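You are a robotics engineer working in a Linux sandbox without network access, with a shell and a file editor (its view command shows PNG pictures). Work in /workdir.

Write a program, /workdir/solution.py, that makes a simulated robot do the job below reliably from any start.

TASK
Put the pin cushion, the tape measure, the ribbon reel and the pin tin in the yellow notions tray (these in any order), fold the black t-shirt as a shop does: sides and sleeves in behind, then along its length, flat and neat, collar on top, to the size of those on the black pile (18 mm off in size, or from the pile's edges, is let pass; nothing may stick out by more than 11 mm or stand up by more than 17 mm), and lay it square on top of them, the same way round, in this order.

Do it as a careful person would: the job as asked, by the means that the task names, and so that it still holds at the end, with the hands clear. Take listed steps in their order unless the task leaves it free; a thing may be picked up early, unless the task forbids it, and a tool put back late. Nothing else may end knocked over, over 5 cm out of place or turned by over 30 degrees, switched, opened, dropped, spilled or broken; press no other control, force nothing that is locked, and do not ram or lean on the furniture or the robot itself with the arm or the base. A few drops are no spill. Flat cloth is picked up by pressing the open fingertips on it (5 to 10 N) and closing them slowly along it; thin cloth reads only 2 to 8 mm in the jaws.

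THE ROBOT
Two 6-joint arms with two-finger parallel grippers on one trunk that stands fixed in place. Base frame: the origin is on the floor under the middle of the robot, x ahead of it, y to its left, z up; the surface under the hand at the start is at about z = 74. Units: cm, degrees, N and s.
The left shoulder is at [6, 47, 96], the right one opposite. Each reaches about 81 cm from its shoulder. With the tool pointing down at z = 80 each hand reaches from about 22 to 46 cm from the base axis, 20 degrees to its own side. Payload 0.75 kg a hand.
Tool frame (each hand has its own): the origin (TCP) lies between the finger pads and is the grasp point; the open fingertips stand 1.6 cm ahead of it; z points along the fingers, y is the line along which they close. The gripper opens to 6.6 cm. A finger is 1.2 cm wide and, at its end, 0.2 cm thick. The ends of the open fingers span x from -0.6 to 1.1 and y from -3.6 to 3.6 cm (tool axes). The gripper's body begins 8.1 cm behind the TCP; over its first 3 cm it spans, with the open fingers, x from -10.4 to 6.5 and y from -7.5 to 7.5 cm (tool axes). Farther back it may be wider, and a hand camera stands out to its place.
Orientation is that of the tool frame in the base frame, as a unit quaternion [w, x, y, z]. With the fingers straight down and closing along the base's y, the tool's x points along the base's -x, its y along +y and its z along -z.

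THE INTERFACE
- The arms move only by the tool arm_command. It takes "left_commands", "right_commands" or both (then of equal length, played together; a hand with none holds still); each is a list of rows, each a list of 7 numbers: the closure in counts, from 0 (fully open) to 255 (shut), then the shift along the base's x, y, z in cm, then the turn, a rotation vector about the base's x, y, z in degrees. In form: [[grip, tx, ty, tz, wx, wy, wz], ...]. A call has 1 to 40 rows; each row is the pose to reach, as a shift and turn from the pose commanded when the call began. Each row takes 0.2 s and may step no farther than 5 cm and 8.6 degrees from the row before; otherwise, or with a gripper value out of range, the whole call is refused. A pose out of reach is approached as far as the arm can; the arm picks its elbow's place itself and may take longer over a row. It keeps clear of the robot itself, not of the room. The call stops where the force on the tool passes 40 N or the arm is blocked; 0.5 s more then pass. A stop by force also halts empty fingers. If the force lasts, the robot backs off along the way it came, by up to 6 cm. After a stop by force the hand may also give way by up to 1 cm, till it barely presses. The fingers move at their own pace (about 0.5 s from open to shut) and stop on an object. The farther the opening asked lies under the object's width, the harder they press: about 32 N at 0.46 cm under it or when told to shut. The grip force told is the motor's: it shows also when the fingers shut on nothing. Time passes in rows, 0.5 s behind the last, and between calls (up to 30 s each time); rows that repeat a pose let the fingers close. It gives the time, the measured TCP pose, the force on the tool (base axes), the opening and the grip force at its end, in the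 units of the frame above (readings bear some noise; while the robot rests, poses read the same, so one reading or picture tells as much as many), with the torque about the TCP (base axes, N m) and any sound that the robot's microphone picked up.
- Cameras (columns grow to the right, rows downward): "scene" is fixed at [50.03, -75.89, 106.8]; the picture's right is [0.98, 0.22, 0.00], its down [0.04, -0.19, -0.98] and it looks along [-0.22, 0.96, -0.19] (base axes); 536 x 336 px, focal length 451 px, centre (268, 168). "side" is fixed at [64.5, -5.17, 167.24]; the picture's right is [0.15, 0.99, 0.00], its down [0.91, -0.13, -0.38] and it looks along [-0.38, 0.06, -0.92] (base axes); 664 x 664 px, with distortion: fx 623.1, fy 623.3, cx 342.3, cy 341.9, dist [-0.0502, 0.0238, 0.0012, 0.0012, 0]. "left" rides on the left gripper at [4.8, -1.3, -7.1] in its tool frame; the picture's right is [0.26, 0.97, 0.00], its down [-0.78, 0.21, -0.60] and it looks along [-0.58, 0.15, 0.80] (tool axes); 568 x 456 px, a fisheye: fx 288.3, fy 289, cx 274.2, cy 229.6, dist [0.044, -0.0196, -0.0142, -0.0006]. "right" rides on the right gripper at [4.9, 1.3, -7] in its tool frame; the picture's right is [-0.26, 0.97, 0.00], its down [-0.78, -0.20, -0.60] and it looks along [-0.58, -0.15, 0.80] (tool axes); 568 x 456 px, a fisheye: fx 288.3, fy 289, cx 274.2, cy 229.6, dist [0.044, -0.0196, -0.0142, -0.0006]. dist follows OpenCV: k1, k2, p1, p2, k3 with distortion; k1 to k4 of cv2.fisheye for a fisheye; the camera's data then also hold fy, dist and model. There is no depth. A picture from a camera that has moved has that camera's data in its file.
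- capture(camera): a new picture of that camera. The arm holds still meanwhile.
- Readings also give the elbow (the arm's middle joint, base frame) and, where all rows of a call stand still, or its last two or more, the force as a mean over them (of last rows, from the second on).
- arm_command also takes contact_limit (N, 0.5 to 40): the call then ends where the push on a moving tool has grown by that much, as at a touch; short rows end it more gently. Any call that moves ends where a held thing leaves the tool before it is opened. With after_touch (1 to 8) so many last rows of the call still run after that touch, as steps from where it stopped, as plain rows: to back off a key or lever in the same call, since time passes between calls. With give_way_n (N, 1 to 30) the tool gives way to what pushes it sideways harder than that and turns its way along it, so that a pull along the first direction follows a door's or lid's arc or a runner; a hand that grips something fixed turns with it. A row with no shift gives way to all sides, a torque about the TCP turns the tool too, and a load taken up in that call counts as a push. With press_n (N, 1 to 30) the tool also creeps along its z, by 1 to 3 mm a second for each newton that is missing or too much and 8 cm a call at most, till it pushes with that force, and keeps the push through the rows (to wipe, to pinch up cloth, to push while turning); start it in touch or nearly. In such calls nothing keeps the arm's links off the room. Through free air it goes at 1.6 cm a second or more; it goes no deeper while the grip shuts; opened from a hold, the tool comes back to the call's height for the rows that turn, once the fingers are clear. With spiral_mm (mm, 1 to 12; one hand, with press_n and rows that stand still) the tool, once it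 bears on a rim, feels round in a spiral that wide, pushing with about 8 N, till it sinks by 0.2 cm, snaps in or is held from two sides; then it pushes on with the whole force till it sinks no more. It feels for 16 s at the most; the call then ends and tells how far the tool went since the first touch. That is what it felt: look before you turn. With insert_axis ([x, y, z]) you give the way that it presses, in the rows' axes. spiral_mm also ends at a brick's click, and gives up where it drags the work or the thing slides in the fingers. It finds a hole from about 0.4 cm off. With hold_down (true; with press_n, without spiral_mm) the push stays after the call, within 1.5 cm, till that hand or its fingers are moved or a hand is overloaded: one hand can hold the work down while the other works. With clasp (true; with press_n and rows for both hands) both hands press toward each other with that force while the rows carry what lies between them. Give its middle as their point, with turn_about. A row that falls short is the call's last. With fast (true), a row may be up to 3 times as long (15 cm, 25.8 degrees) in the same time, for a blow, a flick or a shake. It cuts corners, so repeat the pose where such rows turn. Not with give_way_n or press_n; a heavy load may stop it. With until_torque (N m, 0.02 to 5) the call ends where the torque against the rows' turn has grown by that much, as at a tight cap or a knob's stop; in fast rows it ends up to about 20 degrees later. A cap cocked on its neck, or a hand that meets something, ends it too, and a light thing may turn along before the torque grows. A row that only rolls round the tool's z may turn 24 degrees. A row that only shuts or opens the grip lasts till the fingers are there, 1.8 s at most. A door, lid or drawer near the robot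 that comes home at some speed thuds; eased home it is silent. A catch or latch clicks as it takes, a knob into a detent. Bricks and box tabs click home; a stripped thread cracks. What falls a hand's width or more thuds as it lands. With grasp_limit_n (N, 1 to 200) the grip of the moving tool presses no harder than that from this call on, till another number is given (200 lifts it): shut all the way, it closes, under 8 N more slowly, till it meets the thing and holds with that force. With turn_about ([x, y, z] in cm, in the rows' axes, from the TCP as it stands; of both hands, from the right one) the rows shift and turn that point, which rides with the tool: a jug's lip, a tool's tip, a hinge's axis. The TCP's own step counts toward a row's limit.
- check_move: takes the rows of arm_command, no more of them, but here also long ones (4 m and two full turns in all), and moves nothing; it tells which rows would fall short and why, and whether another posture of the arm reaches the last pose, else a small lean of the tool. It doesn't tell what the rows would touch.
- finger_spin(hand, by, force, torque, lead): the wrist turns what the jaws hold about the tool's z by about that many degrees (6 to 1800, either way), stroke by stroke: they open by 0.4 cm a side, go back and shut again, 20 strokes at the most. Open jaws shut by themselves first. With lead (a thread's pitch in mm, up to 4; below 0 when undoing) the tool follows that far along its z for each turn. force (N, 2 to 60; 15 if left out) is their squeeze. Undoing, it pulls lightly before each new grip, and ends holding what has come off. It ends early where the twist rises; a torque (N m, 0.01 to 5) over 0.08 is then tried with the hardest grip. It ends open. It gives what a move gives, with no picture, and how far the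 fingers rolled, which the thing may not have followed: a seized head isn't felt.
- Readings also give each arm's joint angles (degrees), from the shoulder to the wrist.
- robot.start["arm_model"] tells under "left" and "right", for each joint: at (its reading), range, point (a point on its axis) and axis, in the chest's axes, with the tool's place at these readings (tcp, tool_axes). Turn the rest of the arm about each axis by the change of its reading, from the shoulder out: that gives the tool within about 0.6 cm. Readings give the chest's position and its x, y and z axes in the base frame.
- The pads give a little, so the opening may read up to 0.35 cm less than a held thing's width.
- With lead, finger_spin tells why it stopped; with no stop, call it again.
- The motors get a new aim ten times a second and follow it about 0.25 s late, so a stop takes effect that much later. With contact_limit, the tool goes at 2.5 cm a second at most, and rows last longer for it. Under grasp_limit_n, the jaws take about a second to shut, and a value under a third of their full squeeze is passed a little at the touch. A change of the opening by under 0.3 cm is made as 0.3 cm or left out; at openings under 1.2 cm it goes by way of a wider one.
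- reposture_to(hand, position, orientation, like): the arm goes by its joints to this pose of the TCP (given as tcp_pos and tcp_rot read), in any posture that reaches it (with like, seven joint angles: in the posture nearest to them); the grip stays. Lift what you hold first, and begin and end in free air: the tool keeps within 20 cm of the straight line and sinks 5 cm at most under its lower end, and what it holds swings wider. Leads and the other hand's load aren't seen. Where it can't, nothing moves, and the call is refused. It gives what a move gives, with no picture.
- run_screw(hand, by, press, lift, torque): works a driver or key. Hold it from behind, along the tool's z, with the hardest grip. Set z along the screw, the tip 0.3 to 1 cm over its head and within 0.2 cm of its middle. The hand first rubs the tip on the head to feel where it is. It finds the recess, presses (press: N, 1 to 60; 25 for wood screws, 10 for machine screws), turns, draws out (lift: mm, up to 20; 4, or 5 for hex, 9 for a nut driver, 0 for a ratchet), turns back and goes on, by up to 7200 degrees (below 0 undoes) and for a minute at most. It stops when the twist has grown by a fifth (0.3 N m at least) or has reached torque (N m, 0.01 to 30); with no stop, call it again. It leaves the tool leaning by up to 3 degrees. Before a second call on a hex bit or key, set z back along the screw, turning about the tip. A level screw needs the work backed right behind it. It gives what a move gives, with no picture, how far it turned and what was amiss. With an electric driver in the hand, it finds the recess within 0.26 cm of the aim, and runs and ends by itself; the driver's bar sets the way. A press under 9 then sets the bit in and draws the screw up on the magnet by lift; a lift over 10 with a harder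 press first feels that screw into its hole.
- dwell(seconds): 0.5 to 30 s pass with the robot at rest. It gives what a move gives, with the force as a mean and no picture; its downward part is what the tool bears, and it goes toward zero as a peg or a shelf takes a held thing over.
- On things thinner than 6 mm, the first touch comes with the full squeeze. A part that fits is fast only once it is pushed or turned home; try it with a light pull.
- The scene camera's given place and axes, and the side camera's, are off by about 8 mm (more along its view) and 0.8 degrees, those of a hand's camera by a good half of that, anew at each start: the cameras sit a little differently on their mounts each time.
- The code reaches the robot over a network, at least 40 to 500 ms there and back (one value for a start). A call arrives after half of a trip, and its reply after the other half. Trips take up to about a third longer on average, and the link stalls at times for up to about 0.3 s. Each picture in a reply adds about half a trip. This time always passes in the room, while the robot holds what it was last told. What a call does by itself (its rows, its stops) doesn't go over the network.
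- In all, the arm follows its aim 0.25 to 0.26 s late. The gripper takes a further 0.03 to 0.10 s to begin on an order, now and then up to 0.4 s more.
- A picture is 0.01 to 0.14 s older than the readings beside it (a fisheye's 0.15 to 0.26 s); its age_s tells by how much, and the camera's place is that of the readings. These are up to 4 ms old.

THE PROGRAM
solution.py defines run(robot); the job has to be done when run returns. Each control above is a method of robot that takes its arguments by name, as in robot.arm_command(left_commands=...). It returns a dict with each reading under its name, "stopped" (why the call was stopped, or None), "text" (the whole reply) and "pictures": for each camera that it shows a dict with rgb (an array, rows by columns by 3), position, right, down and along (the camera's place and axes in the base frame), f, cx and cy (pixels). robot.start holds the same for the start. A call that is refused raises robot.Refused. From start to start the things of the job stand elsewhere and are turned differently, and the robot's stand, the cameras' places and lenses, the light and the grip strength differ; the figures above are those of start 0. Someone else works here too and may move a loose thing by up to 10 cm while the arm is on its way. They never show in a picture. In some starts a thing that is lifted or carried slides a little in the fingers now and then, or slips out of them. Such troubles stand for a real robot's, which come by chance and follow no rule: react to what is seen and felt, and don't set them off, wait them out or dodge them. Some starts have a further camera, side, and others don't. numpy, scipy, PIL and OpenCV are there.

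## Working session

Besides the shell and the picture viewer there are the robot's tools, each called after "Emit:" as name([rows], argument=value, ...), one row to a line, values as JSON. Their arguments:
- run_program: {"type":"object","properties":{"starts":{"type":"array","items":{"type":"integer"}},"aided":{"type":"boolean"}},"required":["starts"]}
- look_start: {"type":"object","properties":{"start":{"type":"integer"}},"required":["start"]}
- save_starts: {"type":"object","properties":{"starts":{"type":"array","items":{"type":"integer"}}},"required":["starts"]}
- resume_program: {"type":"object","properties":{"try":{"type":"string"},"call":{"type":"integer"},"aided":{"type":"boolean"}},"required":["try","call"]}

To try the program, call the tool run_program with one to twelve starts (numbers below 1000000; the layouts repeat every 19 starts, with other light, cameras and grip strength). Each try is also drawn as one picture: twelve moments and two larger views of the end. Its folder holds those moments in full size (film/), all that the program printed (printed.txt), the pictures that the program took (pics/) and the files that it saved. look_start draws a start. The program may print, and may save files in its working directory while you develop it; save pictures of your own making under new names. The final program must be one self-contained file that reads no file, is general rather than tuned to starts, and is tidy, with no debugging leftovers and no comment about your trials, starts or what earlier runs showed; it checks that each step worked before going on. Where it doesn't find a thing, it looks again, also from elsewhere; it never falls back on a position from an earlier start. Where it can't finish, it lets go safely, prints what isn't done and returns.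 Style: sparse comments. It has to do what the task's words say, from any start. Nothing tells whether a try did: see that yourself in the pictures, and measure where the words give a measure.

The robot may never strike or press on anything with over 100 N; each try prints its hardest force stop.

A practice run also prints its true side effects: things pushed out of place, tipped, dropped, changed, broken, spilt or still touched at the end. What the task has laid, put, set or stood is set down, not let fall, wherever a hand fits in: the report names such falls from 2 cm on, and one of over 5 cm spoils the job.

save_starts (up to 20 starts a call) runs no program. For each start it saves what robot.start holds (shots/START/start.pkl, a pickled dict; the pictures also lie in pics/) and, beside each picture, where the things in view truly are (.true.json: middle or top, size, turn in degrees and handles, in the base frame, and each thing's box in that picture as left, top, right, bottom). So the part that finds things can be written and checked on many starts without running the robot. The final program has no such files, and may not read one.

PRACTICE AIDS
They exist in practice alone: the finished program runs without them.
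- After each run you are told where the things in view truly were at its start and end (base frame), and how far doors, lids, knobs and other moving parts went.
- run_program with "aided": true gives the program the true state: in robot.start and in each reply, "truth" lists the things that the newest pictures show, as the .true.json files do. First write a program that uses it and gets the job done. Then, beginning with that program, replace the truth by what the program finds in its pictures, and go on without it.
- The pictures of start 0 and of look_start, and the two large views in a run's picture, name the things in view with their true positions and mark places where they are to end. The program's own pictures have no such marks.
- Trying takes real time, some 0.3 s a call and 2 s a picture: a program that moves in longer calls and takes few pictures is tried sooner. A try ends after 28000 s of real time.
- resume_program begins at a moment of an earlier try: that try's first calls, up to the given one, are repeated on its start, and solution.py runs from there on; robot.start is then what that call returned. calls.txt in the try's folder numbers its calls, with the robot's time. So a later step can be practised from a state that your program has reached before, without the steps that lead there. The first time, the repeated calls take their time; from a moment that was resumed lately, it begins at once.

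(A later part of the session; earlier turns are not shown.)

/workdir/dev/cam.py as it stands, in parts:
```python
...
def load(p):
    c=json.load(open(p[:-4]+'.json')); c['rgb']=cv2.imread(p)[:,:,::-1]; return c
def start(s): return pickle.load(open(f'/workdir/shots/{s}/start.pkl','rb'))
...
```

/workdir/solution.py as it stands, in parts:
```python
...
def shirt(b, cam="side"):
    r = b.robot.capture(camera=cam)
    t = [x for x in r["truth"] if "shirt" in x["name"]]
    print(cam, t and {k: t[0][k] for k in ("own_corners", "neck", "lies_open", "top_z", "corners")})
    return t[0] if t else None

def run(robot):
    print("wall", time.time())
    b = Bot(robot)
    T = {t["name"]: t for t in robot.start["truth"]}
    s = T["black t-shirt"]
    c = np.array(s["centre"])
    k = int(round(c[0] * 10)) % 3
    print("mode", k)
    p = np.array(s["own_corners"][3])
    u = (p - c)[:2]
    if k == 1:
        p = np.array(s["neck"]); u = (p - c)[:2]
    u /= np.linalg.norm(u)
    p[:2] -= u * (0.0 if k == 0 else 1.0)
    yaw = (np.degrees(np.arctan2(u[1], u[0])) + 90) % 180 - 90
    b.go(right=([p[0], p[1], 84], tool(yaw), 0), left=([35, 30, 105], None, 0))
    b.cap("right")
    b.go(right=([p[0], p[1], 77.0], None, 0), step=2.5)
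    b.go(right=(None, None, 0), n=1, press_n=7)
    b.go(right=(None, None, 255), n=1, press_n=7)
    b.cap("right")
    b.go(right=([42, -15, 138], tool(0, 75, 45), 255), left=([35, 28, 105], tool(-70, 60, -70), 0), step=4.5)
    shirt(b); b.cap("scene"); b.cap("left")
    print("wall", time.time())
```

View /workdir/tmp/m.png

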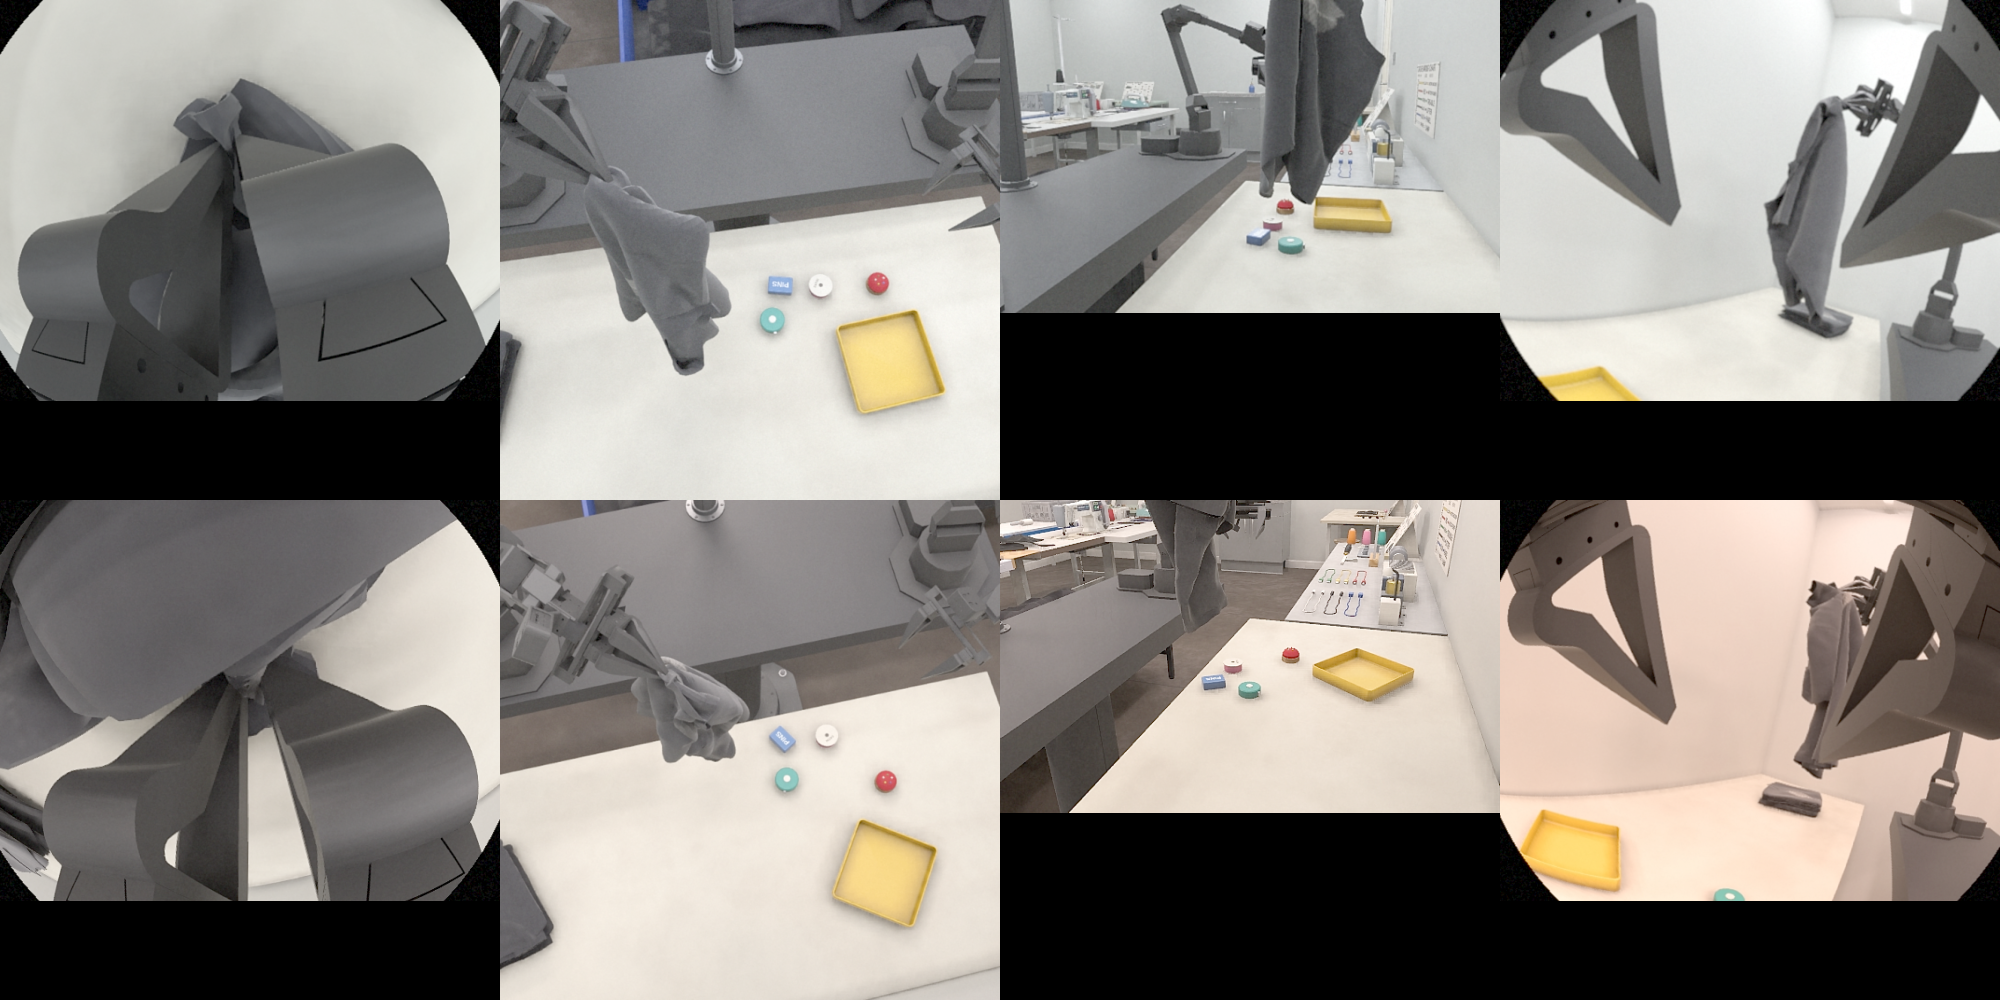

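```bash
cd /workdir
cat > dev/a_motion.py <<'EOF'
import numpy as np
import cv2
from scipy.spatial.transform import Rotation as Rot

HANDS = ("left", "right")
SHOULDER = {"left": np.array([6.0, 47.0, 96.0]), "right": np.array([6.0, -47.0, 96.0])}
UPPER_ARM, FOREARM, HAND, TIP, JAWS = 30.58, 30.0, 20.0, 1.6, 6.6
TABLE = 74.0
UP = np.array([0.0, 0.0, 1.0])
DOWN = Rot.from_matrix(np.diag([-1.0, 1.0, -1.0]))


def unit(v):
    v = np.asarray(v, float)
    return v / (np.linalg.norm(v) + 1e-12)


def norm(v):
    return float(np.linalg.norm(v))


def heading(v):
    return float(np.degrees(np.arctan2(v[1], v[0])))


def along(angle):
    return np.array([np.cos(np.radians(angle)), np.sin(np.radians(angle))])


def wrap(angle, period=360.0):
    return (angle + period / 2) % period - period / 2


def at(xy, z):
    return np.array([xy[0], xy[1], z], float)


def other(hand):
    return HANDS[1 - HANDS.index(hand)]


def tool(yaw=0.0, tilt=0.0, toward=None):
    """Fingers down, turned by yaw, then swung by tilt so that they point toward a heading."""
    c, s = along(yaw if toward is None else toward)
    swing = Rot.from_rotvec(np.radians(tilt) * np.array([s, -c, 0.0]))
    return swing * Rot.from_euler("z", yaw, degrees=True) * DOWN


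def radial(hand, p):
    return heading(np.asarray(p)[:2] - SHOULDER[hand][:2])


def joints(hand, tip, rot):
    """Joint angles for a fingertip pose and the spare reach in cm (negative: out of reach)."""
    axes = rot.as_matrix()
    z = axes[:, 2]
    w = tip - (HAND + TIP) * z - SHOULDER[hand]
    r, d = np.hypot(w[0], w[1]), norm(w)
    lowest = np.radians(81.0)
    elbow = UPPER_ARM * np.array([np.sin(lowest), np.cos(lowest)])
    if np.arctan2(r, w[2]) > lowest:
        spare = FOREARM - norm([max(r - elbow[0], 0.0), w[2] - elbow[1]])
    else:
        spare = UPPER_ARM + FOREARM - d
    cos = np.clip((UPPER_ARM ** 2 + d * d - FOREARM ** 2) / (2 * UPPER_ARM * d), -1, 1)
    upper = np.arctan2(r, w[2]) - np.arccos(cos)
    out = np.array([w[0], w[1], 0.0]) / r
    fore = unit(w - UPPER_ARM * (np.sin(upper) * out + np.cos(upper) * UP))
    side = np.cross(UP, out)
    pitch_axis = unit(np.cross(fore, z))
    twist = np.degrees(np.arctan2(z @ side, z @ np.cross(side, fore)))
    pitch = np.degrees(np.arccos(np.clip(fore @ z, -1, 1)))
    roll = np.degrees(np.arctan2(np.cross(pitch_axis, axes[:, 1]) @ z, pitch_axis @ axes[:, 1]))
    return min(spare, d - 14.0), twist, pitch, roll


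def reachable(hand, tip, rot, margin=1.0):
    spare, twist, pitch, roll = joints(hand, tip, rot)
    return spare >= margin and 12 < pitch < 122 and abs(twist) < 130 and abs(roll) < 168


def leaning(hand, tip, rot, margin=1.5, most=100):
    """The orientation rot, swung outward from the shoulder no more than the reach demands."""
    c, s = along(radial(hand, tip))
    best, most_spare = rot, -np.inf
    for tilt in np.arange(0.0, most + 0.1, 1.5):
        swung = Rot.from_rotvec(np.radians(tilt) * np.array([s, -c, 0.0])) * rot
        spare, _, pitch, _ = joints(hand, tip, swung)
        if spare >= margin and pitch < 120:
            return swung
        if spare > most_spare and 15 < pitch < 120:
            best, most_spare = swung, spare
    return best


def counts(width):
    return float(np.clip(255 * (1 - width / JAWS), 0, 255))


class Arms:
    """Moves the fingertips of both hands through waypoints and keeps track of what is commanded."""

    def __init__(self, robot):
        self.robot = robot
        self.reply = robot.start
        self.aim = {h: (self.tip(h), self.rot(h)) for h in HANDS}
        self.grip = {h: 255.0 if self.width(h) < 1.5 else counts(self.width(h)) for h in HANDS}

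    def rot(self, hand):
        w, x, y, z = self.reply[hand + "_tcp_rot"]
        return Rot.from_quat([x, y, z, w])

    def tip(self, hand):
        return np.array(self.reply[hand + "_tcp_pos"], float) + self.rot(hand).apply([0, 0, TIP])

    def width(self, hand):
        return float(self.reply[hand + "_gripper_width"])

    def force(self, hand):
        return np.array(self.reply[hand + "_force"], float)

    def move(self, paths, step=4.5, turn=8.0, **options):
        """paths: per hand, equally many waypoints (tip, rot, grip); None keeps the value before."""
        last = {h: (*self.aim[h], self.grip[h]) for h in paths}
        rows = {h: [] for h in paths}
        for i in range(max(len(p) for p in paths.values())):
            goal, n = {}, 1
            for h, path in paths.items():
                point = path[i] if i < len(path) else (None, None, None)
                goal[h] = tuple(b if a is None else a for a, b in zip(point, last[h]))
                shift = norm(goal[h][0] - last[h][0])
                angle = np.degrees((goal[h][1] * last[h][1].inv()).magnitude())
                n = max(n, int(np.ceil((shift + TIP * np.radians(angle)) / step)), int(np.ceil(angle / turn)))
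            for h in paths:
                (p0, r0, g0), (p1, r1, g1) = last[h], goal[h]
                w = (r1 * r0.inv()).as_rotvec()
                for s in np.arange(1, n + 1) / n:
                    rows[h].append((p0 + s * (p1 - p0), Rot.from_rotvec(s * w) * r0, g0 + s * (g1 - g0)))
            last = goal
        for first in range(0, len(next(iter(rows.values()))), 40):
            if not self._play({h: r[first:first + 40] for h, r in rows.items()}, options):
                return False
        return True

    def _play(self, rows, options):
        commands = {}
        for h, poses in rows.items():
            p0, r0 = self.aim[h]
            tcp0 = p0 - r0.apply([0, 0, TIP])
            commands[h + "_commands"] = [
                [float(g), *map(float, p - r.apply([0, 0, TIP]) - tcp0), *map(float, (r * r0.inv()).as_rotvec(degrees=True))]
                for p, r, g in poses]
        self.reply = self.robot.arm_command(**commands, **options)
        done = not self.reply["stopped"]
        for h, poses in rows.items():
            p, r, self.grip[h] = poses[-1]
            lost = norm(self.tip(h) - p) > 3.0 or (self.rot(h) * r.inv()).magnitude() > np.radians(8)
            done &= not lost
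            if "press_n" in options:
                z = r.apply([0, 0, 1.0])
                p = p + z * ((self.tip(h) - p) @ z)
            self.aim[h] = (self.tip(h), self.rot(h)) if lost or self.reply["stopped"] else (p, r)
        return done

    def go(self, hand, tip=None, rot=None, grip=None, **options):
        return self.move({hand: [(tip, rot, grip)]}, **options)

    def picture(self, camera):
        self.seen = self.robot.capture(camera=camera)
        return self.seen["pictures"][camera]
EOF
cat > dev/dbg.py <<'EOF'


import time as _time
_T0 = _time.time()
def log(*a):
    with open("log.txt", "a") as f:
        print("[%4.0f]" % (_time.time() - _T0), *[np.round(x, 2).tolist() if isinstance(x, (np.ndarray, float)) else x for x in a], file=f)
_play0 = Arms._play
def _play1(self, rows, options):
    want = {h: r[-1] for h, r in rows.items()}
    ok = _play0(self, rows, options)
    self.calls = getattr(self, "calls", 0) + 1
    for h, (p, r, g) in want.items():
        log("#%d t=%.1f" % (self.calls, self.reply["time_s"]), h, len(rows[h]), "cmd", p, "err", self.tip(h) - p, "rot %.1f" % np.degrees((self.rot(h) * r.inv()).magnitude()), "F", self.reply[h + "_force"], "w", self.width(h), options or "", self.reply["stopped"] or "", "" if ok else "NOTOK")
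    if not ok:
        log(self.reply["text"].replace("\n", " | ")[:200], "...", self.reply["text"].replace("\n", " | ")[-400:])
    return ok
Arms._play = _play1
_pic0 = Arms.picture
def _pic1(self, camera):
    p = _pic0(self, camera)
    self.calls = getattr(self, "calls", 0) + 1
    t = [x for x in self.seen.get("truth", []) if x["name"] == "black t-shirt"]
    self.shirt = t[0] if t else None
    log("#%d pic" % self.calls, camera, t and {k: t[0].get(k) for k in ("own_corners", "neck", "lies_open", "top_z")} or "")
    return p
Arms.picture = _pic1
def truth(reply):
    return {t["name"]: t for t in reply["truth"]}
EOF
cat > dev/exp1.py <<'EOF'


def run(robot):
    a = Arms(robot)
    T = truth(robot.start)
    mode = int(round(abs(robot.start["pictures"]["side"]["position"][0]) * 100)) % 2
    log("mode", mode)
    s = T["black t-shirt"]
    c = np.array(s["centre"]); p = np.array(s["own_corners"][3])
    u = unit((p - c)[:2])
    h = "right" if norm(p[:2] - SHOULDER["right"][:2]) < norm(p[:2] - SHOULDER["left"][:2]) else "left"
    o = other(h); sg = 1 if h == "left" else -1
    yaw = radial(h, p)
    R = tool(yaw, 25)
    a.move({h: [(at(p, 86), R, 0)], o: [(at([33, -sg * 30], 105), tool(0), 0)]})
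    a.go(h, at(p, 75.0), step=3)
    a.picture(h)
    a.move({h: [(at(p, 73.2), None, 0), (None, None, None)]}, step=1)
    a.go(h, grip=255)
    H = np.array([40, -6, 140.0])
    az = radial(o, H)
    Ro = tool(az, 70)
    a.move({h: [(at(p, 85), None, None), (H, leaning(h, H, tool(yaw, 50)), None)], o: [(None, None, None), (at(H[:2] - 22 * along(az), 97), Ro, 0)]})
    a.picture(o); a.picture("side")
    q = np.array(a.shirt["own_corners"][2 - mode])
    drop = a.tip(h)[2] - q[2]
    Ro = tool(az, 65)
    g = q + [0, 0, 0.3] + at(2.0 * along(az), 0)
    a.move({o: [(g - at(8 * along(az), 0), Ro, 0), (g, None, None)]}, step=3)
    a.picture(o)
    a.go(o, grip=255)
    span = drop - 2.5
    log("span", span)
    yc = -10
    def both(x, z, tilt, sp=span):
        out = {}
        for k in HANDS:
            P = np.array([x, yc + (sp / 2 if k == "left" else -sp / 2), z])
            out[k] = (P, leaning(k, P, tool(-60 if k == "left" else 45, tilt)), None)
        return out
    def path(ws):
        return {k: [w[k] for w in ws] for k in HANDS}
    a.move(path([both(42, 120, 50, span - 6), both(45, 122, 50)]))
    a.picture("side"); a.picture("scene")
    ws = [both(62, 118, 50)] + [both(62 - 31 * t, 118 - 42.5 * t ** 1.0, 50 - 20 * t) for t in np.linspace(0.1, 1, 10)]
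    a.move(path(ws))
    a.move({k: [(None, None, 60)] for k in HANDS})
    a.move({k: [(a.aim[k][0] + [-2, 5 * (1 if k == "left" else -1), 8], None, None), (np.array([25, 35 if k == "left" else -50, 110.0]), tool(0, 0), 0)] for k in HANDS})
    a.picture("side"); a.picture("right")
EOF
cat dev/a_motion.py dev/dbg.py dev/exp1.py > solution.py
python3 - <<'EOF'
import pickle,sys
sys.path.insert(0,'dev')
from a_motion import *
class R: start=pickle.load(open('shots/0/start.pkl','rb'))
a=Arms(R)
for h in HANDS: print(joints(h,a.tip(h),a.rot(h)),R.start[h+'_joint angles'])
import glob
for s in [0,1,2,3,6,9,13,15,16,21,101,1003,1004,999998,123456,555555,14]:
    d=pickle.load(open(f'shots/{s}/start.pkl','rb')); print(s,s%19,int(round(abs(d["pictures"]["side"]["position"][0]) * 100)) % 2,end='; ')
EOF
```

```text
(13.591923109376602, np.float64(0.06475006047891639), np.float64(84.36231369745022), np.float64(-40.388098931336415)) [40.5, 7.0, 0.0, 89.5, 0.0, 84.4, 40.3]
(7.897497716400224, np.float64(-0.0978037667255011), np.float64(95.78524089267496), np.float64(60.275574659444196)) [60.5, 14.7, 0.0, 70.5, -0.1, 95.8, 60.2]
0 0 0; 1 1 0; 2 2 1; 3 3 1; 6 6 0; 9 9 0; 13 13 0; 15 15 1; 16 16 0; 21 2 1; 101 6 1; 1003 15 1; 1004 16 0; 999998 9 1; 123456 13 0; 555555 14 0; 14 14 0; 
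```

Emit:
run_program(starts=[2,6,9,13,15,16,21,101,1003,1004,999998,123456], aided=true)

```text
start 2: the program ran to its end; ended at 29 s after 19 calls; force stops 0; side effects: none; picture: runs/006_start2/film.png
truly, at the start (base frame, cm): pin cushion middle [42.5, 35.1, 75.6], turned -86.0 degrees; yellow notions tray top [59.3, 21.1, 74.4], turned 58.0 degrees; tape measure middle [42.1, 15.5, 75.0], turned -54.0 degrees; ribbon reel middle [37.0, 26.9, 75.1], turned -101.0 degrees; pin tin middle [30.9, 17.5, 75.0], turned -132.0 degrees; black t-shirt middle [54.2, -8.5, 77.0], its own corners (two of the hem, then the upper outer ends) [[46.5, -6.2, 74.2], [53.0, -11.3, 74.4], [52.7, -17.0, 74.1], [49.0, 0.6, 74.1]], the middle of its top edge [64.0, -11.4, 74.9], 18% lying open; notions tray middle [59.3, 21.1, 75.5], turned -122.0 degrees
truly, at the end (base frame, cm): pin cushion middle [42.5, 35.1, 75.6], turned -86.0 degrees; yellow notions tray top [59.3, 21.1, 74.4], turned 58.0 degrees; tape measure middle [42.1, 15.5, 75.0], turned -54.0 degrees; ribbon reel middle [37.0, 26.9, 75.1], turned -101.0 degrees; pin tin middle [30.9, 17.5, 75.0], turned -132.0 degrees; black t-shirt middle [41.9, -5.1, 75.1], its own corners (two of the hem, then the upper outer ends) [[44.5, -10.4, 74.2], [29.2, -29.6, 74.7], [53.9, -16.8, 74.1], [32.8, 12.2, 74.6]], the middle of its top edge [55.4, 7.7, 74.5], 58% lying open; folded black t-shirt middle [41.4, -55.0, 79.2], turned -82.0 degrees; folded black t-shirt middle [42.0, -55.1, 77.1], turned -81.0 degrees; folded black t-shirt middle [42.5, -54.4, 75.0], turned -83.0 degrees

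start 6: the program ran to its end; ended at 18 s after 19 calls; force stops 0; side effects: none; picture: runs/006_start6/film.png
truly, at the start (base frame, cm): pin cushion middle [48.7, 32.9, 75.6], turned -174.0 degrees; yellow notions tray top [64.9, 28.1, 74.4], turned 121.0 degrees; tape measure middle [41.5, 11.0, 75.0], turned -36.0 degrees; ribbon reel middle [31.2, 25.5, 75.1], turned -104.0 degrees; pin tin middle [32.5, 14.0, 75.0], turned -56.0 degrees; black t-shirt middle [56.0, -20.3, 77.0], its own corners (two of the hem, then the upper outer ends) [[47.9, -19.8, 74.2], [55.4, -23.4, 74.4], [56.3, -29.0, 74.1], [48.9, -12.6, 74.1]], the middle of its top edge [66.2, -21.0, 74.9], 18% lying open; notions tray middle [64.9, 28.1, 75.5], turned -59.0 degrees
truly, at the end (base frame, cm): pin cushion middle [48.7, 32.9, 75.6], turned -174.0 degrees; yellow notions tray top [64.9, 28.1, 74.4], turned 121.0 degrees; tape measure middle [41.5, 11.0, 75.0], turned -36.0 degrees; ribbon reel middle [31.2, 25.5, 75.1], turned -104.0 degrees; pin tin middle [32.5, 14.0, 75.0], turned -56.0 degrees; black t-shirt middle [45.7, -10.2, 76.5], its own corners (two of the hem, then the upper outer ends) [[45.4, -5.4, 74.2], [46.1, -21.6, 74.1], [44.0, -11.4, 74.1], [43.9, -4.7, 74.1]], the middle of its top edge [53.9, -8.9, 74.2], 24% lying open

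start 9: the program ran to its end; ended at 17 s after 19 calls; force stops 0; side effects: none; picture: runs/006_start9/film.png
truly, at the start (base frame, cm): pin cushion middle [41.3, 40.4, 75.6], turned -104.0 degrees; yellow notions tray top [55.1, 25.2, 74.4], turned 81.0 degrees; tape measure middle [31.7, 29.1, 75.0], turned 3.0 degrees; ribbon reel middle [33.3, 37.9, 75.1], turned -85.0 degrees; pin tin middle [30.8, 16.8, 75.0], turned -103.0 degrees; black t-shirt middle [55.9, -15.3, 77.0], its own corners (two of the hem, then the upper outer ends) [[47.9, -16.1, 74.2], [55.8, -18.4, 74.4], [57.8, -23.7, 74.1], [47.6, -8.9, 74.1]], the middle of its top edge [66.0, -14.1, 74.9], 18% lying open; notions tray middle [55.1, 25.2, 75.5], turned -99.0 degrees
truly, at the end (base frame, cm): pin cushion middle [41.3, 40.4, 75.6], turned -104.0 degrees; yellow notions tray top [55.1, 25.2, 74.4], turned 81.0 degrees; tape measure middle [31.7, 29.1, 75.0], turned 3.0 degrees; ribbon reel middle [33.3, 37.9, 75.1], turned -85.0 degrees; pin tin middle [30.8, 16.8, 75.0], turned -103.0 degrees; black t-shirt middle [44.9, -8.7, 76.6], its own corners (two of the hem, then the upper outer ends) [[46.2, -2.7, 74.1], [44.5, -21.3, 74.1], [40.3, -10.2, 74.1], [39.3, -0.8, 74.1]], the middle of its top edge [53.6, -6.2, 74.2], 22% lying open; notions tray middle [55.1, 25.2, 75.5], turned -99.0 degrees

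start 13: the program ran to its end; ended at 31 s after 19 calls; force stops 0; side effects: none; picture: runs/006_start13/film.png
truly, at the start (base frame, cm): pin cushion middle [40.3, 33.8, 75.6], turned -57.0 degrees; yellow notions tray top [58.3, 31.2, 74.4], turned 60.0 degrees; tape measure middle [31.0, 11.4, 75.0], turned 10.0 degrees; ribbon reel middle [38.6, 25.3, 75.1], turned -100.0 degrees; pin tin middle [31.3, 23.6, 75.0], turned -66.0 degrees; black t-shirt middle [58.3, -16.3, 77.0], its own corners (two of the hem, then the upper outer ends) [[51.2, -12.6, 74.2], [56.6, -18.9, 74.4], [55.3, -24.4, 74.1], [54.8, -6.4, 74.1]], the middle of its top edge [67.5, -20.8, 74.9], 18% lying open; notions tray middle [58.3, 31.2, 75.5], turned -120.0 degrees
truly, at the end (base frame, cm): pin cushion middle [40.3, 33.8, 75.6], turned -57.0 degrees; yellow notions tray top [58.3, 31.2, 74.4], turned 60.0 degrees; tape measure middle [31.0, 11.4, 75.0], turned 10.0 degrees; ribbon reel middle [38.6, 25.3, 75.1], turned -100.0 degrees; pin tin middle [31.3, 23.6, 75.0], turned -66.0 degrees; black t-shirt middle [34.8, -18.8, 75.9], its own corners (two of the hem, then the upper outer ends) [[41.4, -29.9, 74.2], [50.1, -21.8, 74.2], [29.6, 4.6, 74.4], [27.0, -23.4, 74.1]], the middle of its top edge [37.7, -9.7, 74.2], 32% lying open; folded black t-shirt middle [47.9, -54.5, 79.2], turned -79.0 degrees; folded black t-shirt middle [48.6, -54.5, 77.1], turned -78.0 degrees; folded black t-shirt middle [49.0, -53.8, 75.0], turned -81.0 degrees; notions tray middle [58.3, 31.2, 75.5], turned -120.0 degrees

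start 15: the program ran to its end; ended at 29 s after 19 calls; force stops 0; side effects: none; picture: runs/006_start15/film.png
truly, at the start (base frame, cm): pin cushion middle [33.7, 22.6, 75.6], turned -94.0 degrees; yellow notions tray top [61.4, 16.3, 74.4], turned 113.0 degrees; tape measure middle [41.5, 24.4, 75.0], turned -9.0 degrees; ribbon reel middle [45.3, 38.1, 75.1], turned -70.0 degrees; pin tin middle [36.1, 15.4, 75.0], turned 12.0 degrees; black t-shirt middle [54.7, -13.5, 77.0], its own corners (two of the hem, then the upper outer ends) [[47.1, -11.1, 74.2], [53.5, -16.3, 74.4], [53.1, -22.0, 74.1], [49.6, -4.3, 74.1]], the middle of its top edge [64.5, -16.5, 74.9], 18% lying open; notions tray middle [61.4, 16.3, 75.5], turned -67.0 degrees
truly, at the end (base frame, cm): pin cushion middle [33.7, 22.6, 75.6], turned -94.0 degrees; yellow notions tray top [61.4, 16.3, 74.4], turned 113.0 degrees; tape measure middle [41.5, 24.4, 75.0], turned -9.0 degrees; ribbon reel middle [45.3, 38.1, 75.1], turned -70.0 degrees; pin tin middle [36.1, 15.4, 75.0], turned 12.0 degrees; black t-shirt middle [42.1, -22.4, 76.1], its own corners (two of the hem, then the upper outer ends) [[44.6, -25.2, 75.5], [53.9, -28.3, 74.6], [57.6, -19.3, 74.1], [29.1, -23.6, 74.5]], the middle of its top edge [48.8, -15.8, 74.8], 27% lying open; notions tray middle [61.4, 16.3, 75.5], turned -67.0 degrees; folded black t-shirt middle [58.3, -54.8, 79.2], turned -98.0 degrees; folded black t-shirt middle [58.4, -56.1, 77.1], turned -97.0 degrees; folded black t-shirt middle [59.0, -55.8, 75.0], turned -100.0 degrees

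start 16: the program ran to its end; ended at 32 s after 19 calls; force stops 0; side effects: none; picture: runs/006_start16/film.png
truly, at the start (base frame, cm): pin cushion middle [51.0, 27.4, 75.6], turned -80.0 degrees; yellow notions tray top [68.5, 17.7, 74.4], turned 123.0 degrees; tape measure middle [45.3, 17.7, 75.0], turned -6.0 degrees; ribbon reel middle [40.3, 31.6, 75.1], turned -85.0 degrees; pin tin middle [47.5, 10.4, 75.0], turned -79.0 degrees; black t-shirt middle [57.8, -22.8, 77.0], its own corners (two of the hem, then the upper outer ends) [[50.5, -19.6, 74.2], [56.3, -25.5, 74.4], [55.3, -31.1, 74.1], [53.7, -13.2, 74.1]], the middle of its top edge [67.2, -26.8, 74.9], 18% lying open
truly, at the end (base frame, cm): pin cushion middle [51.0, 27.4, 75.6], turned -80.0 degrees; yellow notions tray top [68.5, 17.7, 74.4], turned 123.0 degrees; tape measure middle [45.3, 17.7, 75.0], turned -6.0 degrees; ribbon reel middle [40.3, 31.6, 75.1], turned -85.0 degrees; pin tin middle [47.5, 10.4, 75.0], turned -79.0 degrees; black t-shirt middle [41.9, -27.2, 74.9], its own corners (two of the hem, then the upper outer ends) [[43.0, -29.5, 74.1], [49.4, -32.9, 74.1], [57.2, -24.3, 74.1], [34.7, -23.7, 67.7]], the middle of its top edge [50.1, -17.4, 75.9], 30% lying open; folded black t-shirt middle [61.6, -53.7, 79.2], turned -118.0 degrees; folded black t-shirt middle [61.5, -54.0, 77.1], turned -117.0 degrees; folded black t-shirt middle [62.3, -53.8, 75.0], turned -120.0 degrees; notions tray middle [68.5, 17.7, 75.5], turned -57.0 degrees

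start 21: the program ran to its end; ended at 32 s after 19 calls; force stops 0; side effects: none; picture: runs/006_start21/film.png
truly, at the start (base frame, cm): pin cushion middle [42.5, 35.1, 75.6], turned -86.0 degrees; yellow notions tray top [59.3, 21.1, 74.4], turned 58.0 degrees; tape measure middle [42.1, 15.5, 75.0], turned -54.0 degrees; ribbon reel middle [37.0, 26.9, 75.1], turned -101.0 degrees; pin tin middle [30.9, 17.5, 75.0], turned -132.0 degrees; black t-shirt middle [54.2, -8.5, 77.0], its own corners (two of the hem, then the upper outer ends) [[46.5, -6.2, 74.2], [53.0, -11.3, 74.4], [52.7, -17.0, 74.1], [49.0, 0.6, 74.1]], the middle of its top edge [64.0, -11.4, 74.9], 18% lying open; notions tray middle [59.3, 21.1, 75.5], turned -122.0 degrees
truly, at the end (base frame, cm): pin cushion middle [42.5, 35.1, 75.6], turned -86.0 degrees; yellow notions tray top [59.3, 21.1, 74.4], turned 58.0 degrees; tape measure middle [42.1, 15.5, 75.0], turned -54.0 degrees; ribbon reel middle [37.0, 26.9, 75.1], turned -101.0 degrees; pin tin middle [30.9, 17.5, 75.0], turned -132.0 degrees; black t-shirt middle [50.9, 9.4, 76.5], its own corners (two of the hem, then the upper outer ends) [[59.3, 15.2, 78.9], [53.5, 8.9, 74.2], [62.9, 6.1, 74.1], [33.7, 11.9, 74.7]], the middle of its top edge [57.0, 11.6, 80.5], 26% lying open; folded black t-shirt middle [41.4, -55.0, 79.2], turned -82.0 degrees; folded black t-shirt middle [42.0, -55.1, 77.1], turned -81.0 degrees; folded black t-shirt middle [42.5, -54.4, 75.0], turned -83.0 degrees

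start 101: the program ran to its end; ended at 23 s after 19 calls; force stops 0; side effects: none; picture: runs/006_start101/film.png
truly, at the start (base frame, cm): pin cushion middle [48.8, 32.9, 75.6], turned -174.0 degrees; yellow notions tray top [64.9, 28.1, 74.4], turned 121.0 degrees; tape measure middle [41.5, 10.9, 75.0], turned -36.0 degrees; ribbon reel middle [31.2, 25.5, 75.1], turned -104.0 degrees; pin tin middle [32.5, 14.0, 75.0], turned -56.0 degrees; black t-shirt middle [56.0, -20.4, 77.0], its own corners (two of the hem, then the upper outer ends) [[47.9, -19.8, 74.2], [55.4, -23.4, 74.4], [56.3, -29.0, 74.1], [48.9, -12.6, 74.1]], the middle of its top edge [66.2, -21.0, 74.9], 18% lying open; notions tray middle [64.9, 28.1, 75.5], turned -59.0 degrees
truly, at the end (base frame, cm): pin cushion middle [48.8, 32.9, 75.6], turned -174.0 degrees; yellow notions tray top [64.9, 28.1, 74.4], turned 121.0 degrees; tape measure middle [41.5, 10.9, 75.0], turned -36.0 degrees; ribbon reel middle [31.2, 25.5, 75.1], turned -104.0 degrees; pin tin middle [32.5, 14.0, 75.0], turned -56.0 degrees; black t-shirt middle [46.4, -15.5, 76.7], its own corners (two of the hem, then the upper outer ends) [[48.3, -13.3, 74.2], [42.2, -25.2, 74.1], [47.2, -14.1, 74.1], [41.9, -8.5, 74.5]], the middle of its top edge [54.2, -16.8, 74.2], 21% lying open

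start 1003: the program ran to its end; ended at 31 s after 19 calls; force stops 0; side effects: none; picture: runs/006_start1003/film.png
truly, at the start (base frame, cm): pin cushion middle [33.7, 22.6, 75.6], turned -94.0 degrees; yellow notions tray top [61.4, 16.3, 74.4], turned 113.0 degrees; tape measure middle [41.5, 24.4, 75.0], turned -9.0 degrees; ribbon reel middle [45.3, 38.1, 75.1], turned -70.0 degrees; pin tin middle [36.1, 15.4, 75.0], turned 12.0 degrees; black t-shirt middle [54.7, -13.5, 77.0], its own corners (two of the hem, then the upper outer ends) [[47.1, -11.1, 74.2], [53.5, -16.3, 74.4], [53.1, -22.0, 74.1], [49.6, -4.3, 74.1]], the middle of its top edge [64.5, -16.5, 74.9], 18% lying open; notions tray middle [61.4, 16.3, 75.5], turned -67.0 degrees
truly, at the end (base frame, cm): pin cushion middle [33.7, 22.6, 75.6], turned -94.0 degrees; yellow notions tray top [61.4, 16.3, 74.4], turned 113.0 degrees; tape measure middle [41.5, 24.4, 75.0], turned -9.0 degrees; ribbon reel middle [45.3, 38.1, 75.1], turned -70.0 degrees; pin tin middle [36.1, 15.4, 75.0], turned 12.0 degrees; black t-shirt middle [33.8, -15.3, 75.4], its own corners (two of the hem, then the upper outer ends) [[38.5, -25.0, 74.2], [52.4, -23.1, 74.2], [33.7, -1.6, 74.1], [25.0, -19.1, 76.4]], the middle of its top edge [38.9, -3.1, 74.2], 32% lying open; notions tray middle [61.4, 16.3, 75.5], turned -67.0 degrees; folded black t-shirt middle [58.3, -54.8, 79.2], turned -98.0 degrees; folded black t-shirt middle [58.4, -56.1, 77.1], turned -97.0 degrees; folded black t-shirt middle [59.0, -55.8, 75.0], turned -100.0 degrees

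start 1004: the program ran to its end; ended at 28 s after 19 calls; force stops 0; side effects: none; picture: runs/006_start1004/film.png
truly, at the start (base frame, cm): pin cushion middle [51.0, 27.4, 75.6], turned -80.0 degrees; yellow notions tray top [68.5, 17.7, 74.4], turned 123.0 degrees; tape measure middle [45.3, 17.7, 75.0], turned -6.0 degrees; ribbon reel middle [40.3, 31.6, 75.1], turned -85.0 degrees; pin tin middle [47.5, 10.4, 75.0], turned -79.0 degrees; black t-shirt middle [57.8, -22.8, 77.0], its own corners (two of the hem, then the upper outer ends) [[50.5, -19.6, 74.2], [56.3, -25.5, 74.4], [55.3, -31.1, 74.1], [53.7, -13.2, 74.1]], the middle of its top edge [67.2, -26.8, 74.9], 18% lying open; notions tray middle [68.5, 17.7, 75.5], turned -57.0 degrees
truly, at the end (base frame, cm): pin cushion middle [51.0, 27.4, 75.6], turned -80.0 degrees; yellow notions tray top [68.5, 17.7, 74.4], turned 123.0 degrees; tape measure middle [45.3, 17.7, 75.0], turned -6.0 degrees; ribbon reel middle [40.3, 31.6, 75.1], turned -85.0 degrees; pin tin middle [47.5, 10.4, 75.0], turned -79.0 degrees; black t-shirt middle [42.3, -27.7, 75.5], its own corners (two of the hem, then the upper outer ends) [[43.0, -28.8, 74.1], [49.2, -35.3, 74.9], [57.3, -24.9, 74.1], [33.3, -25.9, 70.1]], the middle of its top edge [52.0, -21.0, 75.6], 25% lying open; folded black t-shirt middle [61.6, -53.7, 79.2], turned -118.0 degrees; folded black t-shirt middle [61.5, -54.0, 77.1], turned -117.0 degrees; folded black t-shirt middle [62.3, -53.8, 75.0], turned -120.0 degrees; notions tray middle [68.5, 17.7, 75.5], turned -57.0 degrees

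start 999998: the program ran to its end; ended at 34 s after 19 calls; force stops 0; side effects: none; picture: runs/006_start999998/film.png
truly, at the start (base frame, cm): pin cushion middle [41.3, 40.4, 75.6], turned -104.0 degrees; yellow notions tray top [55.1, 25.2, 74.4], turned 81.0 degrees; tape measure middle [31.7, 29.1, 75.0], turned 3.0 degrees; ribbon reel middle [33.3, 37.9, 75.1], turned -85.0 degrees; pin tin middle [30.8, 16.8, 75.0], turned -103.0 degrees; black t-shirt middle [55.9, -15.3, 77.0], its own corners (two of the hem, then the upper outer ends) [[47.9, -16.1, 74.2], [55.8, -18.4, 74.4], [57.8, -23.7, 74.1], [47.6, -8.9, 74.1]], the middle of its top edge [66.0, -14.1, 74.9], 18% lying open; notions tray middle [55.1, 25.2, 75.5], turned -99.0 degrees
truly, at the end (base frame, cm): pin cushion middle [41.3, 40.4, 75.6], turned -104.0 degrees; yellow notions tray top [55.1, 25.2, 74.4], turned 81.0 degrees; tape measure middle [31.7, 29.1, 75.0], turned 3.0 degrees; ribbon reel middle [33.3, 37.9, 75.1], turned -85.0 degrees; pin tin middle [30.8, 16.8, 75.0], turned -103.0 degrees; black t-shirt middle [48.9, -31.5, 79.1], its own corners (two of the hem, then the upper outer ends) [[55.7, -23.8, 76.5], [50.3, -27.8, 75.0], [56.9, -26.8, 74.1], [29.4, -33.0, 74.6]], the middle of its top edge [53.3, -25.6, 80.1], 24% lying open; notions tray middle [55.1, 25.2, 75.5], turned -99.0 degrees; folded black t-shirt middle [57.2, -41.7, 79.2], turned -117.0 degrees; folded black t-shirt middle [57.0, -42.1, 77.1], turned -116.0 degrees; folded black t-shirt middle [57.8, -41.7, 75.0], turned -118.0 degrees

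start 123456: the program ran to its end; ended at 36 s after 19 calls; force stops 0; side effects: none; picture: runs/006_start123456/film.png
truly, at the start (base frame, cm): pin cushion middle [40.3, 33.8, 75.6], turned -57.0 degrees; yellow notions tray top [58.3, 31.2, 74.4], turned 60.0 degrees; tape measure middle [31.0, 11.4, 75.0], turned 10.0 degrees; ribbon reel middle [38.6, 25.3, 75.1], turned -100.0 degrees; pin tin middle [31.3, 23.6, 75.0], turned -66.0 degrees; black t-shirt middle [58.3, -16.3, 77.0], its own corners (two of the hem, then the upper outer ends) [[51.2, -12.6, 74.2], [56.6, -18.9, 74.4], [55.3, -24.4, 74.1], [54.8, -6.4, 74.1]], the middle of its top edge [67.5, -20.8, 74.9], 18% lying open; notions tray middle [58.3, 31.2, 75.5], turned -120.0 degrees
truly, at the end (base frame, cm): pin cushion middle [40.3, 33.8, 75.6], turned -57.0 degrees; yellow notions tray top [58.3, 31.2, 74.4], turned 60.0 degrees; tape measure middle [31.0, 11.4, 75.0], turned 10.0 degrees; ribbon reel middle [38.6, 25.3, 75.1], turned -100.0 degrees; pin tin middle [31.3, 23.6, 75.0], turned -66.0 degrees; black t-shirt middle [36.6, -19.4, 75.8], its own corners (two of the hem, then the upper outer ends) [[41.9, -30.2, 74.2], [52.1, -24.2, 74.1], [30.4, 3.7, 74.2], [30.3, -23.1, 75.7]], the middle of its top edge [39.1, -12.0, 74.2], 32% lying open; folded black t-shirt middle [47.9, -54.5, 79.2], turned -79.0 degrees; folded black t-shirt middle [48.6, -54.5, 77.1], turned -78.0 degrees; folded black t-shirt middle [49.0, -53.8, 75.0], turned -81.0 degrees; notions tray middle [58.3, 31.2, 75.5], turned -120.0 degrees
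```

```bash
cd /workdir/runs; for d in 006_*; do echo $d $(tail -1 $d/log.txt | cut -c1-8) $(stat -c %y $d/log.txt $d/film.png | cut -c12-19) $(grep -c NOTOK $d/log.txt); done; cut -c1-260 006_start15/log.txt
```

```text
006_start1003 [ 608] # 16:48:44 00:00:00 4
006_start1004 [ 541] # 16:46:50 00:00:00 7
006_start101 [ 499] # 16:46:04 00:00:00 8
006_start123456 [ 654] # 16:48:40 00:00:00 4
006_start13 [ 582] # 16:48:13 00:00:00 4
006_start15 [ 552] # 16:47:51 00:00:00 4
006_start16 [ 547] # 16:47:40 00:00:00 7
006_start2 [ 503] # 16:46:10 00:00:00 0
006_start21 [ 515] # 16:46:25 00:00:00 4
006_start6 [ 366] # 16:43:49 00:00:00 9
006_start9 [ 314] # 16:43:48 00:00:00 9
006_start999998 [ 575] # 16:48:01 00:00:00 6
[   0] mode 1
[   2] #1 t=2.1 right 7 cmd [49.6, -4.3, 86.0] err [-0.2, -0.14, 0.45] rot 0.8 F [0.2, -0.2, 1.0] w 6.6   
[   2] #1 t=2.1 left 7 cmd [33.0, 30.0, 105.0] err [0.13, -0.13, -0.09] rot 0.7 F [3.3, -1.4, 1.5] w 6.6   
[  12] #2 t=3.5 right 4 cmd [49.6, -4.3, 75.0] err [-0.26, -0.11, 0.54] rot 1.0 F [-1.1, -0.1, 0.6] w 6.6   
[  15] #3 pic right {'own_corners': [[47.0, -11.1, 74.2], [53.5, -16.3, 74.4], [53.1, -22.0, 74.1], [49.6, -4.3, 74.1]], 'neck': [64.5, -16.4, 74.9], 'lies_open': 0.17, 'top_z': 82.3}
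[  41] #4 t=4.7 right 3 cmd [49.6, -4.3, 73.2] err [0.05, 0.19, 1.67] rot 1.7 F [-4.5, -3.3, 12.7] w 6.6   
[ 153] #5 t=10.3 right 1 cmd [49.6, -4.3, 73.2] err [0.33, 0.17, 1.61] rot 1.6 F [-0.2, -0.5, 10.1] w 0.75   
[ 238] #6 t=13.8 right 16 cmd [40.0, -6.0, 140.0] err [2.14, 0.97, -9.66] rot 9.9 F [-0.9, -1.2, -2.6] w 0.45   NOTOK
[ 238] #6 t=13.8 left 16 cmd [28.12, 12.52, 97.0] err [1.16, 3.88, 2.24] rot 18.5 F [-0.6, -0.9, 0.6] w 6.6   NOTOK
[ 238] time_s: 13.8 | left_tcp_pos: [28.43, 17.43, 100.12] | left_tcp_rot: [0.415, 0.317, 0.821, -0.231] | left_force: [-0.6, -0.9, 0.6] | left_ft_torque: [0.09, 0.02, 0.01] | left_gripper_width: 6.6 | left_ ... .03, 0.0] | right_gripper_width: 0.45 | right_gr
[ 241] #7 pic left {'own_corners': [[41.5, -4.9, 106.1], [43.5, -7.8, 103.9], [46.0, 0.6, 96.5], [37.9, -2.8, 127.3]], 'neck': [42.8, 3.5, 106.7], 'lies_open': 0.1, 'top_z': 132.3}
[ 244] #8 pic side {'own_corners': [[41.4, -4.9, 106.1], [43.6, -7.8, 103.9], [45.8, 0.5, 96.5], [37.9, -2.9, 127.4]], 'neck': [42.6, 3.4, 106.7], 'lies_open': 0.1, 'top_z': 132.3}
[ 317] #9 t=17.0 left 11 cmd [44.68, -9.48, 104.2] err [-0.23, -0.05, -1.28] rot 1.4 F [-2.6, 3.5, -0.2] w 6.6   
[ 321] #10 pic left {'own_corners': [[43.7, -6.9, 106.3], [45.1, -11.2, 104.8], [51.3, -5.7, 97.3], [38.4, -2.4, 127.1]], 'neck': [47.4, -2.9, 106.3], 'lies_open': 0.12, 'top_z': 132.4}
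[ 346] #11 t=18.3 left 1 cmd [44.68, -9.48, 104.2] err [-0.18, -0.13, -1.27] rot 1.4 F [-2.1, 3.0, -0.3] w 0.0   
[ 346] span 23.94
[ 413] #12 t=20.2 left 7 cmd [45.0, 1.97, 122.0] err [0.29, -0.28, -1.12] rot 1.1 F [-3.3, 3.7, -3.2] w 0.0   
[ 413] #12 t=20.2 right 7 cmd [45.0, -21.97, 122.0] err [-0.65, -0.77, 1.09] rot 1.4 F [-2.2, -1.2, -3.3] w 0.45   
[ 416] #13 pic side {'own_corners': [[40.9, -30.1, 99.0], [45.8, -37.2, 98.3], [51.4, -27.6, 89.1], [40.8, -21.0, 119.4]], 'neck': [50.9, -23.9, 99.1], 'lies_open': 0.14, 'top_z': 124.9}
[ 420] #14 pic scene {'own_corners': [[41.8, -31.9, 99.3], [52.0, -37.0, 99.0], [53.9, -27.5, 89.9], [40.6, -21.2, 119.5]], 'neck': [49.8, -22.5, 98.6], 'lies_open': 0.15, 'top_z': 124.9}
[ 520] #15 t=26.6 left 25 cmd [31.0, 1.97, 75.5] err [-0.29, -0.04, -0.26] rot 0.7 F [0.2, 0.4, 1.5] w 0.0   
[ 520] #15 t=26.6 right 25 cmd [31.0, -21.97, 75.5] err [-0.54, -0.75, 2.25] rot 2.5 F [1.2, -0.2, 0.7] w 0.45   
[ 535] #16 t=27.8 left 1 cmd [31.0, 1.97, 75.5] err [-0.4, -0.03, -0.35] rot 0.8 F [-0.2, 0.2, 0.9] w 5.07   
[ 535] #16 t=27.8 right 1 cmd [31.0, -21.97, 75.5] err [-0.64, -0.74, 2.13] rot 3.2 F [1.5, -0.5, 1.7] w 5.07   
[ 547] #17 t=29.2 left 13 cmd [25.0, 35.0, 110.0] err [4.16, -29.54, -30.52] rot 66.8 F [1.1, -2.4, -2.5] w 5.07   NOTOK
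[ 547] #17 t=29.2 right 13 cmd [25.0, -50.0, 110.0] err [3.95, 24.38, -28.15] rot 54.3 F [2.2, 1.8, -0.2] w 5.07   NOTOK
[ 547] time_s: 29.2 | left_tcp_pos: [28.79, 6.13, 80.89] | left_tcp_rot: [0.212, 0.492, 0.835, -0.126] | left_force: [1.1, -2.4, -2.5] | left_ft_torque: [-0.07, -0.05, 0.02] | left_gripper_width: 5.07 | left ... 126.21] | right hand out of reach, approached as
[ 550] #18 pic side {'own_corners': [[44.6, -25.2, 75.5], [53.9, -28.3, 74.6], [57.6, -19.3, 74.1], [29.1, -23.6, 74.5]], 'neck': [48.8, -15.8, 74.8], 'lies_open': 0.27, 'top_z': 81.1}
[ 552] #19 pic right {'own_corners': [[44.6, -25.2, 75.5], [53.9, -28.3, 74.6], [57.6, -19.3, 74.1], [29.1, -23.6, 74.5]], 'neck': [48.8, -15.8, 74.8], 'lies_open': 0.27, 'top_z': 81.1}
```

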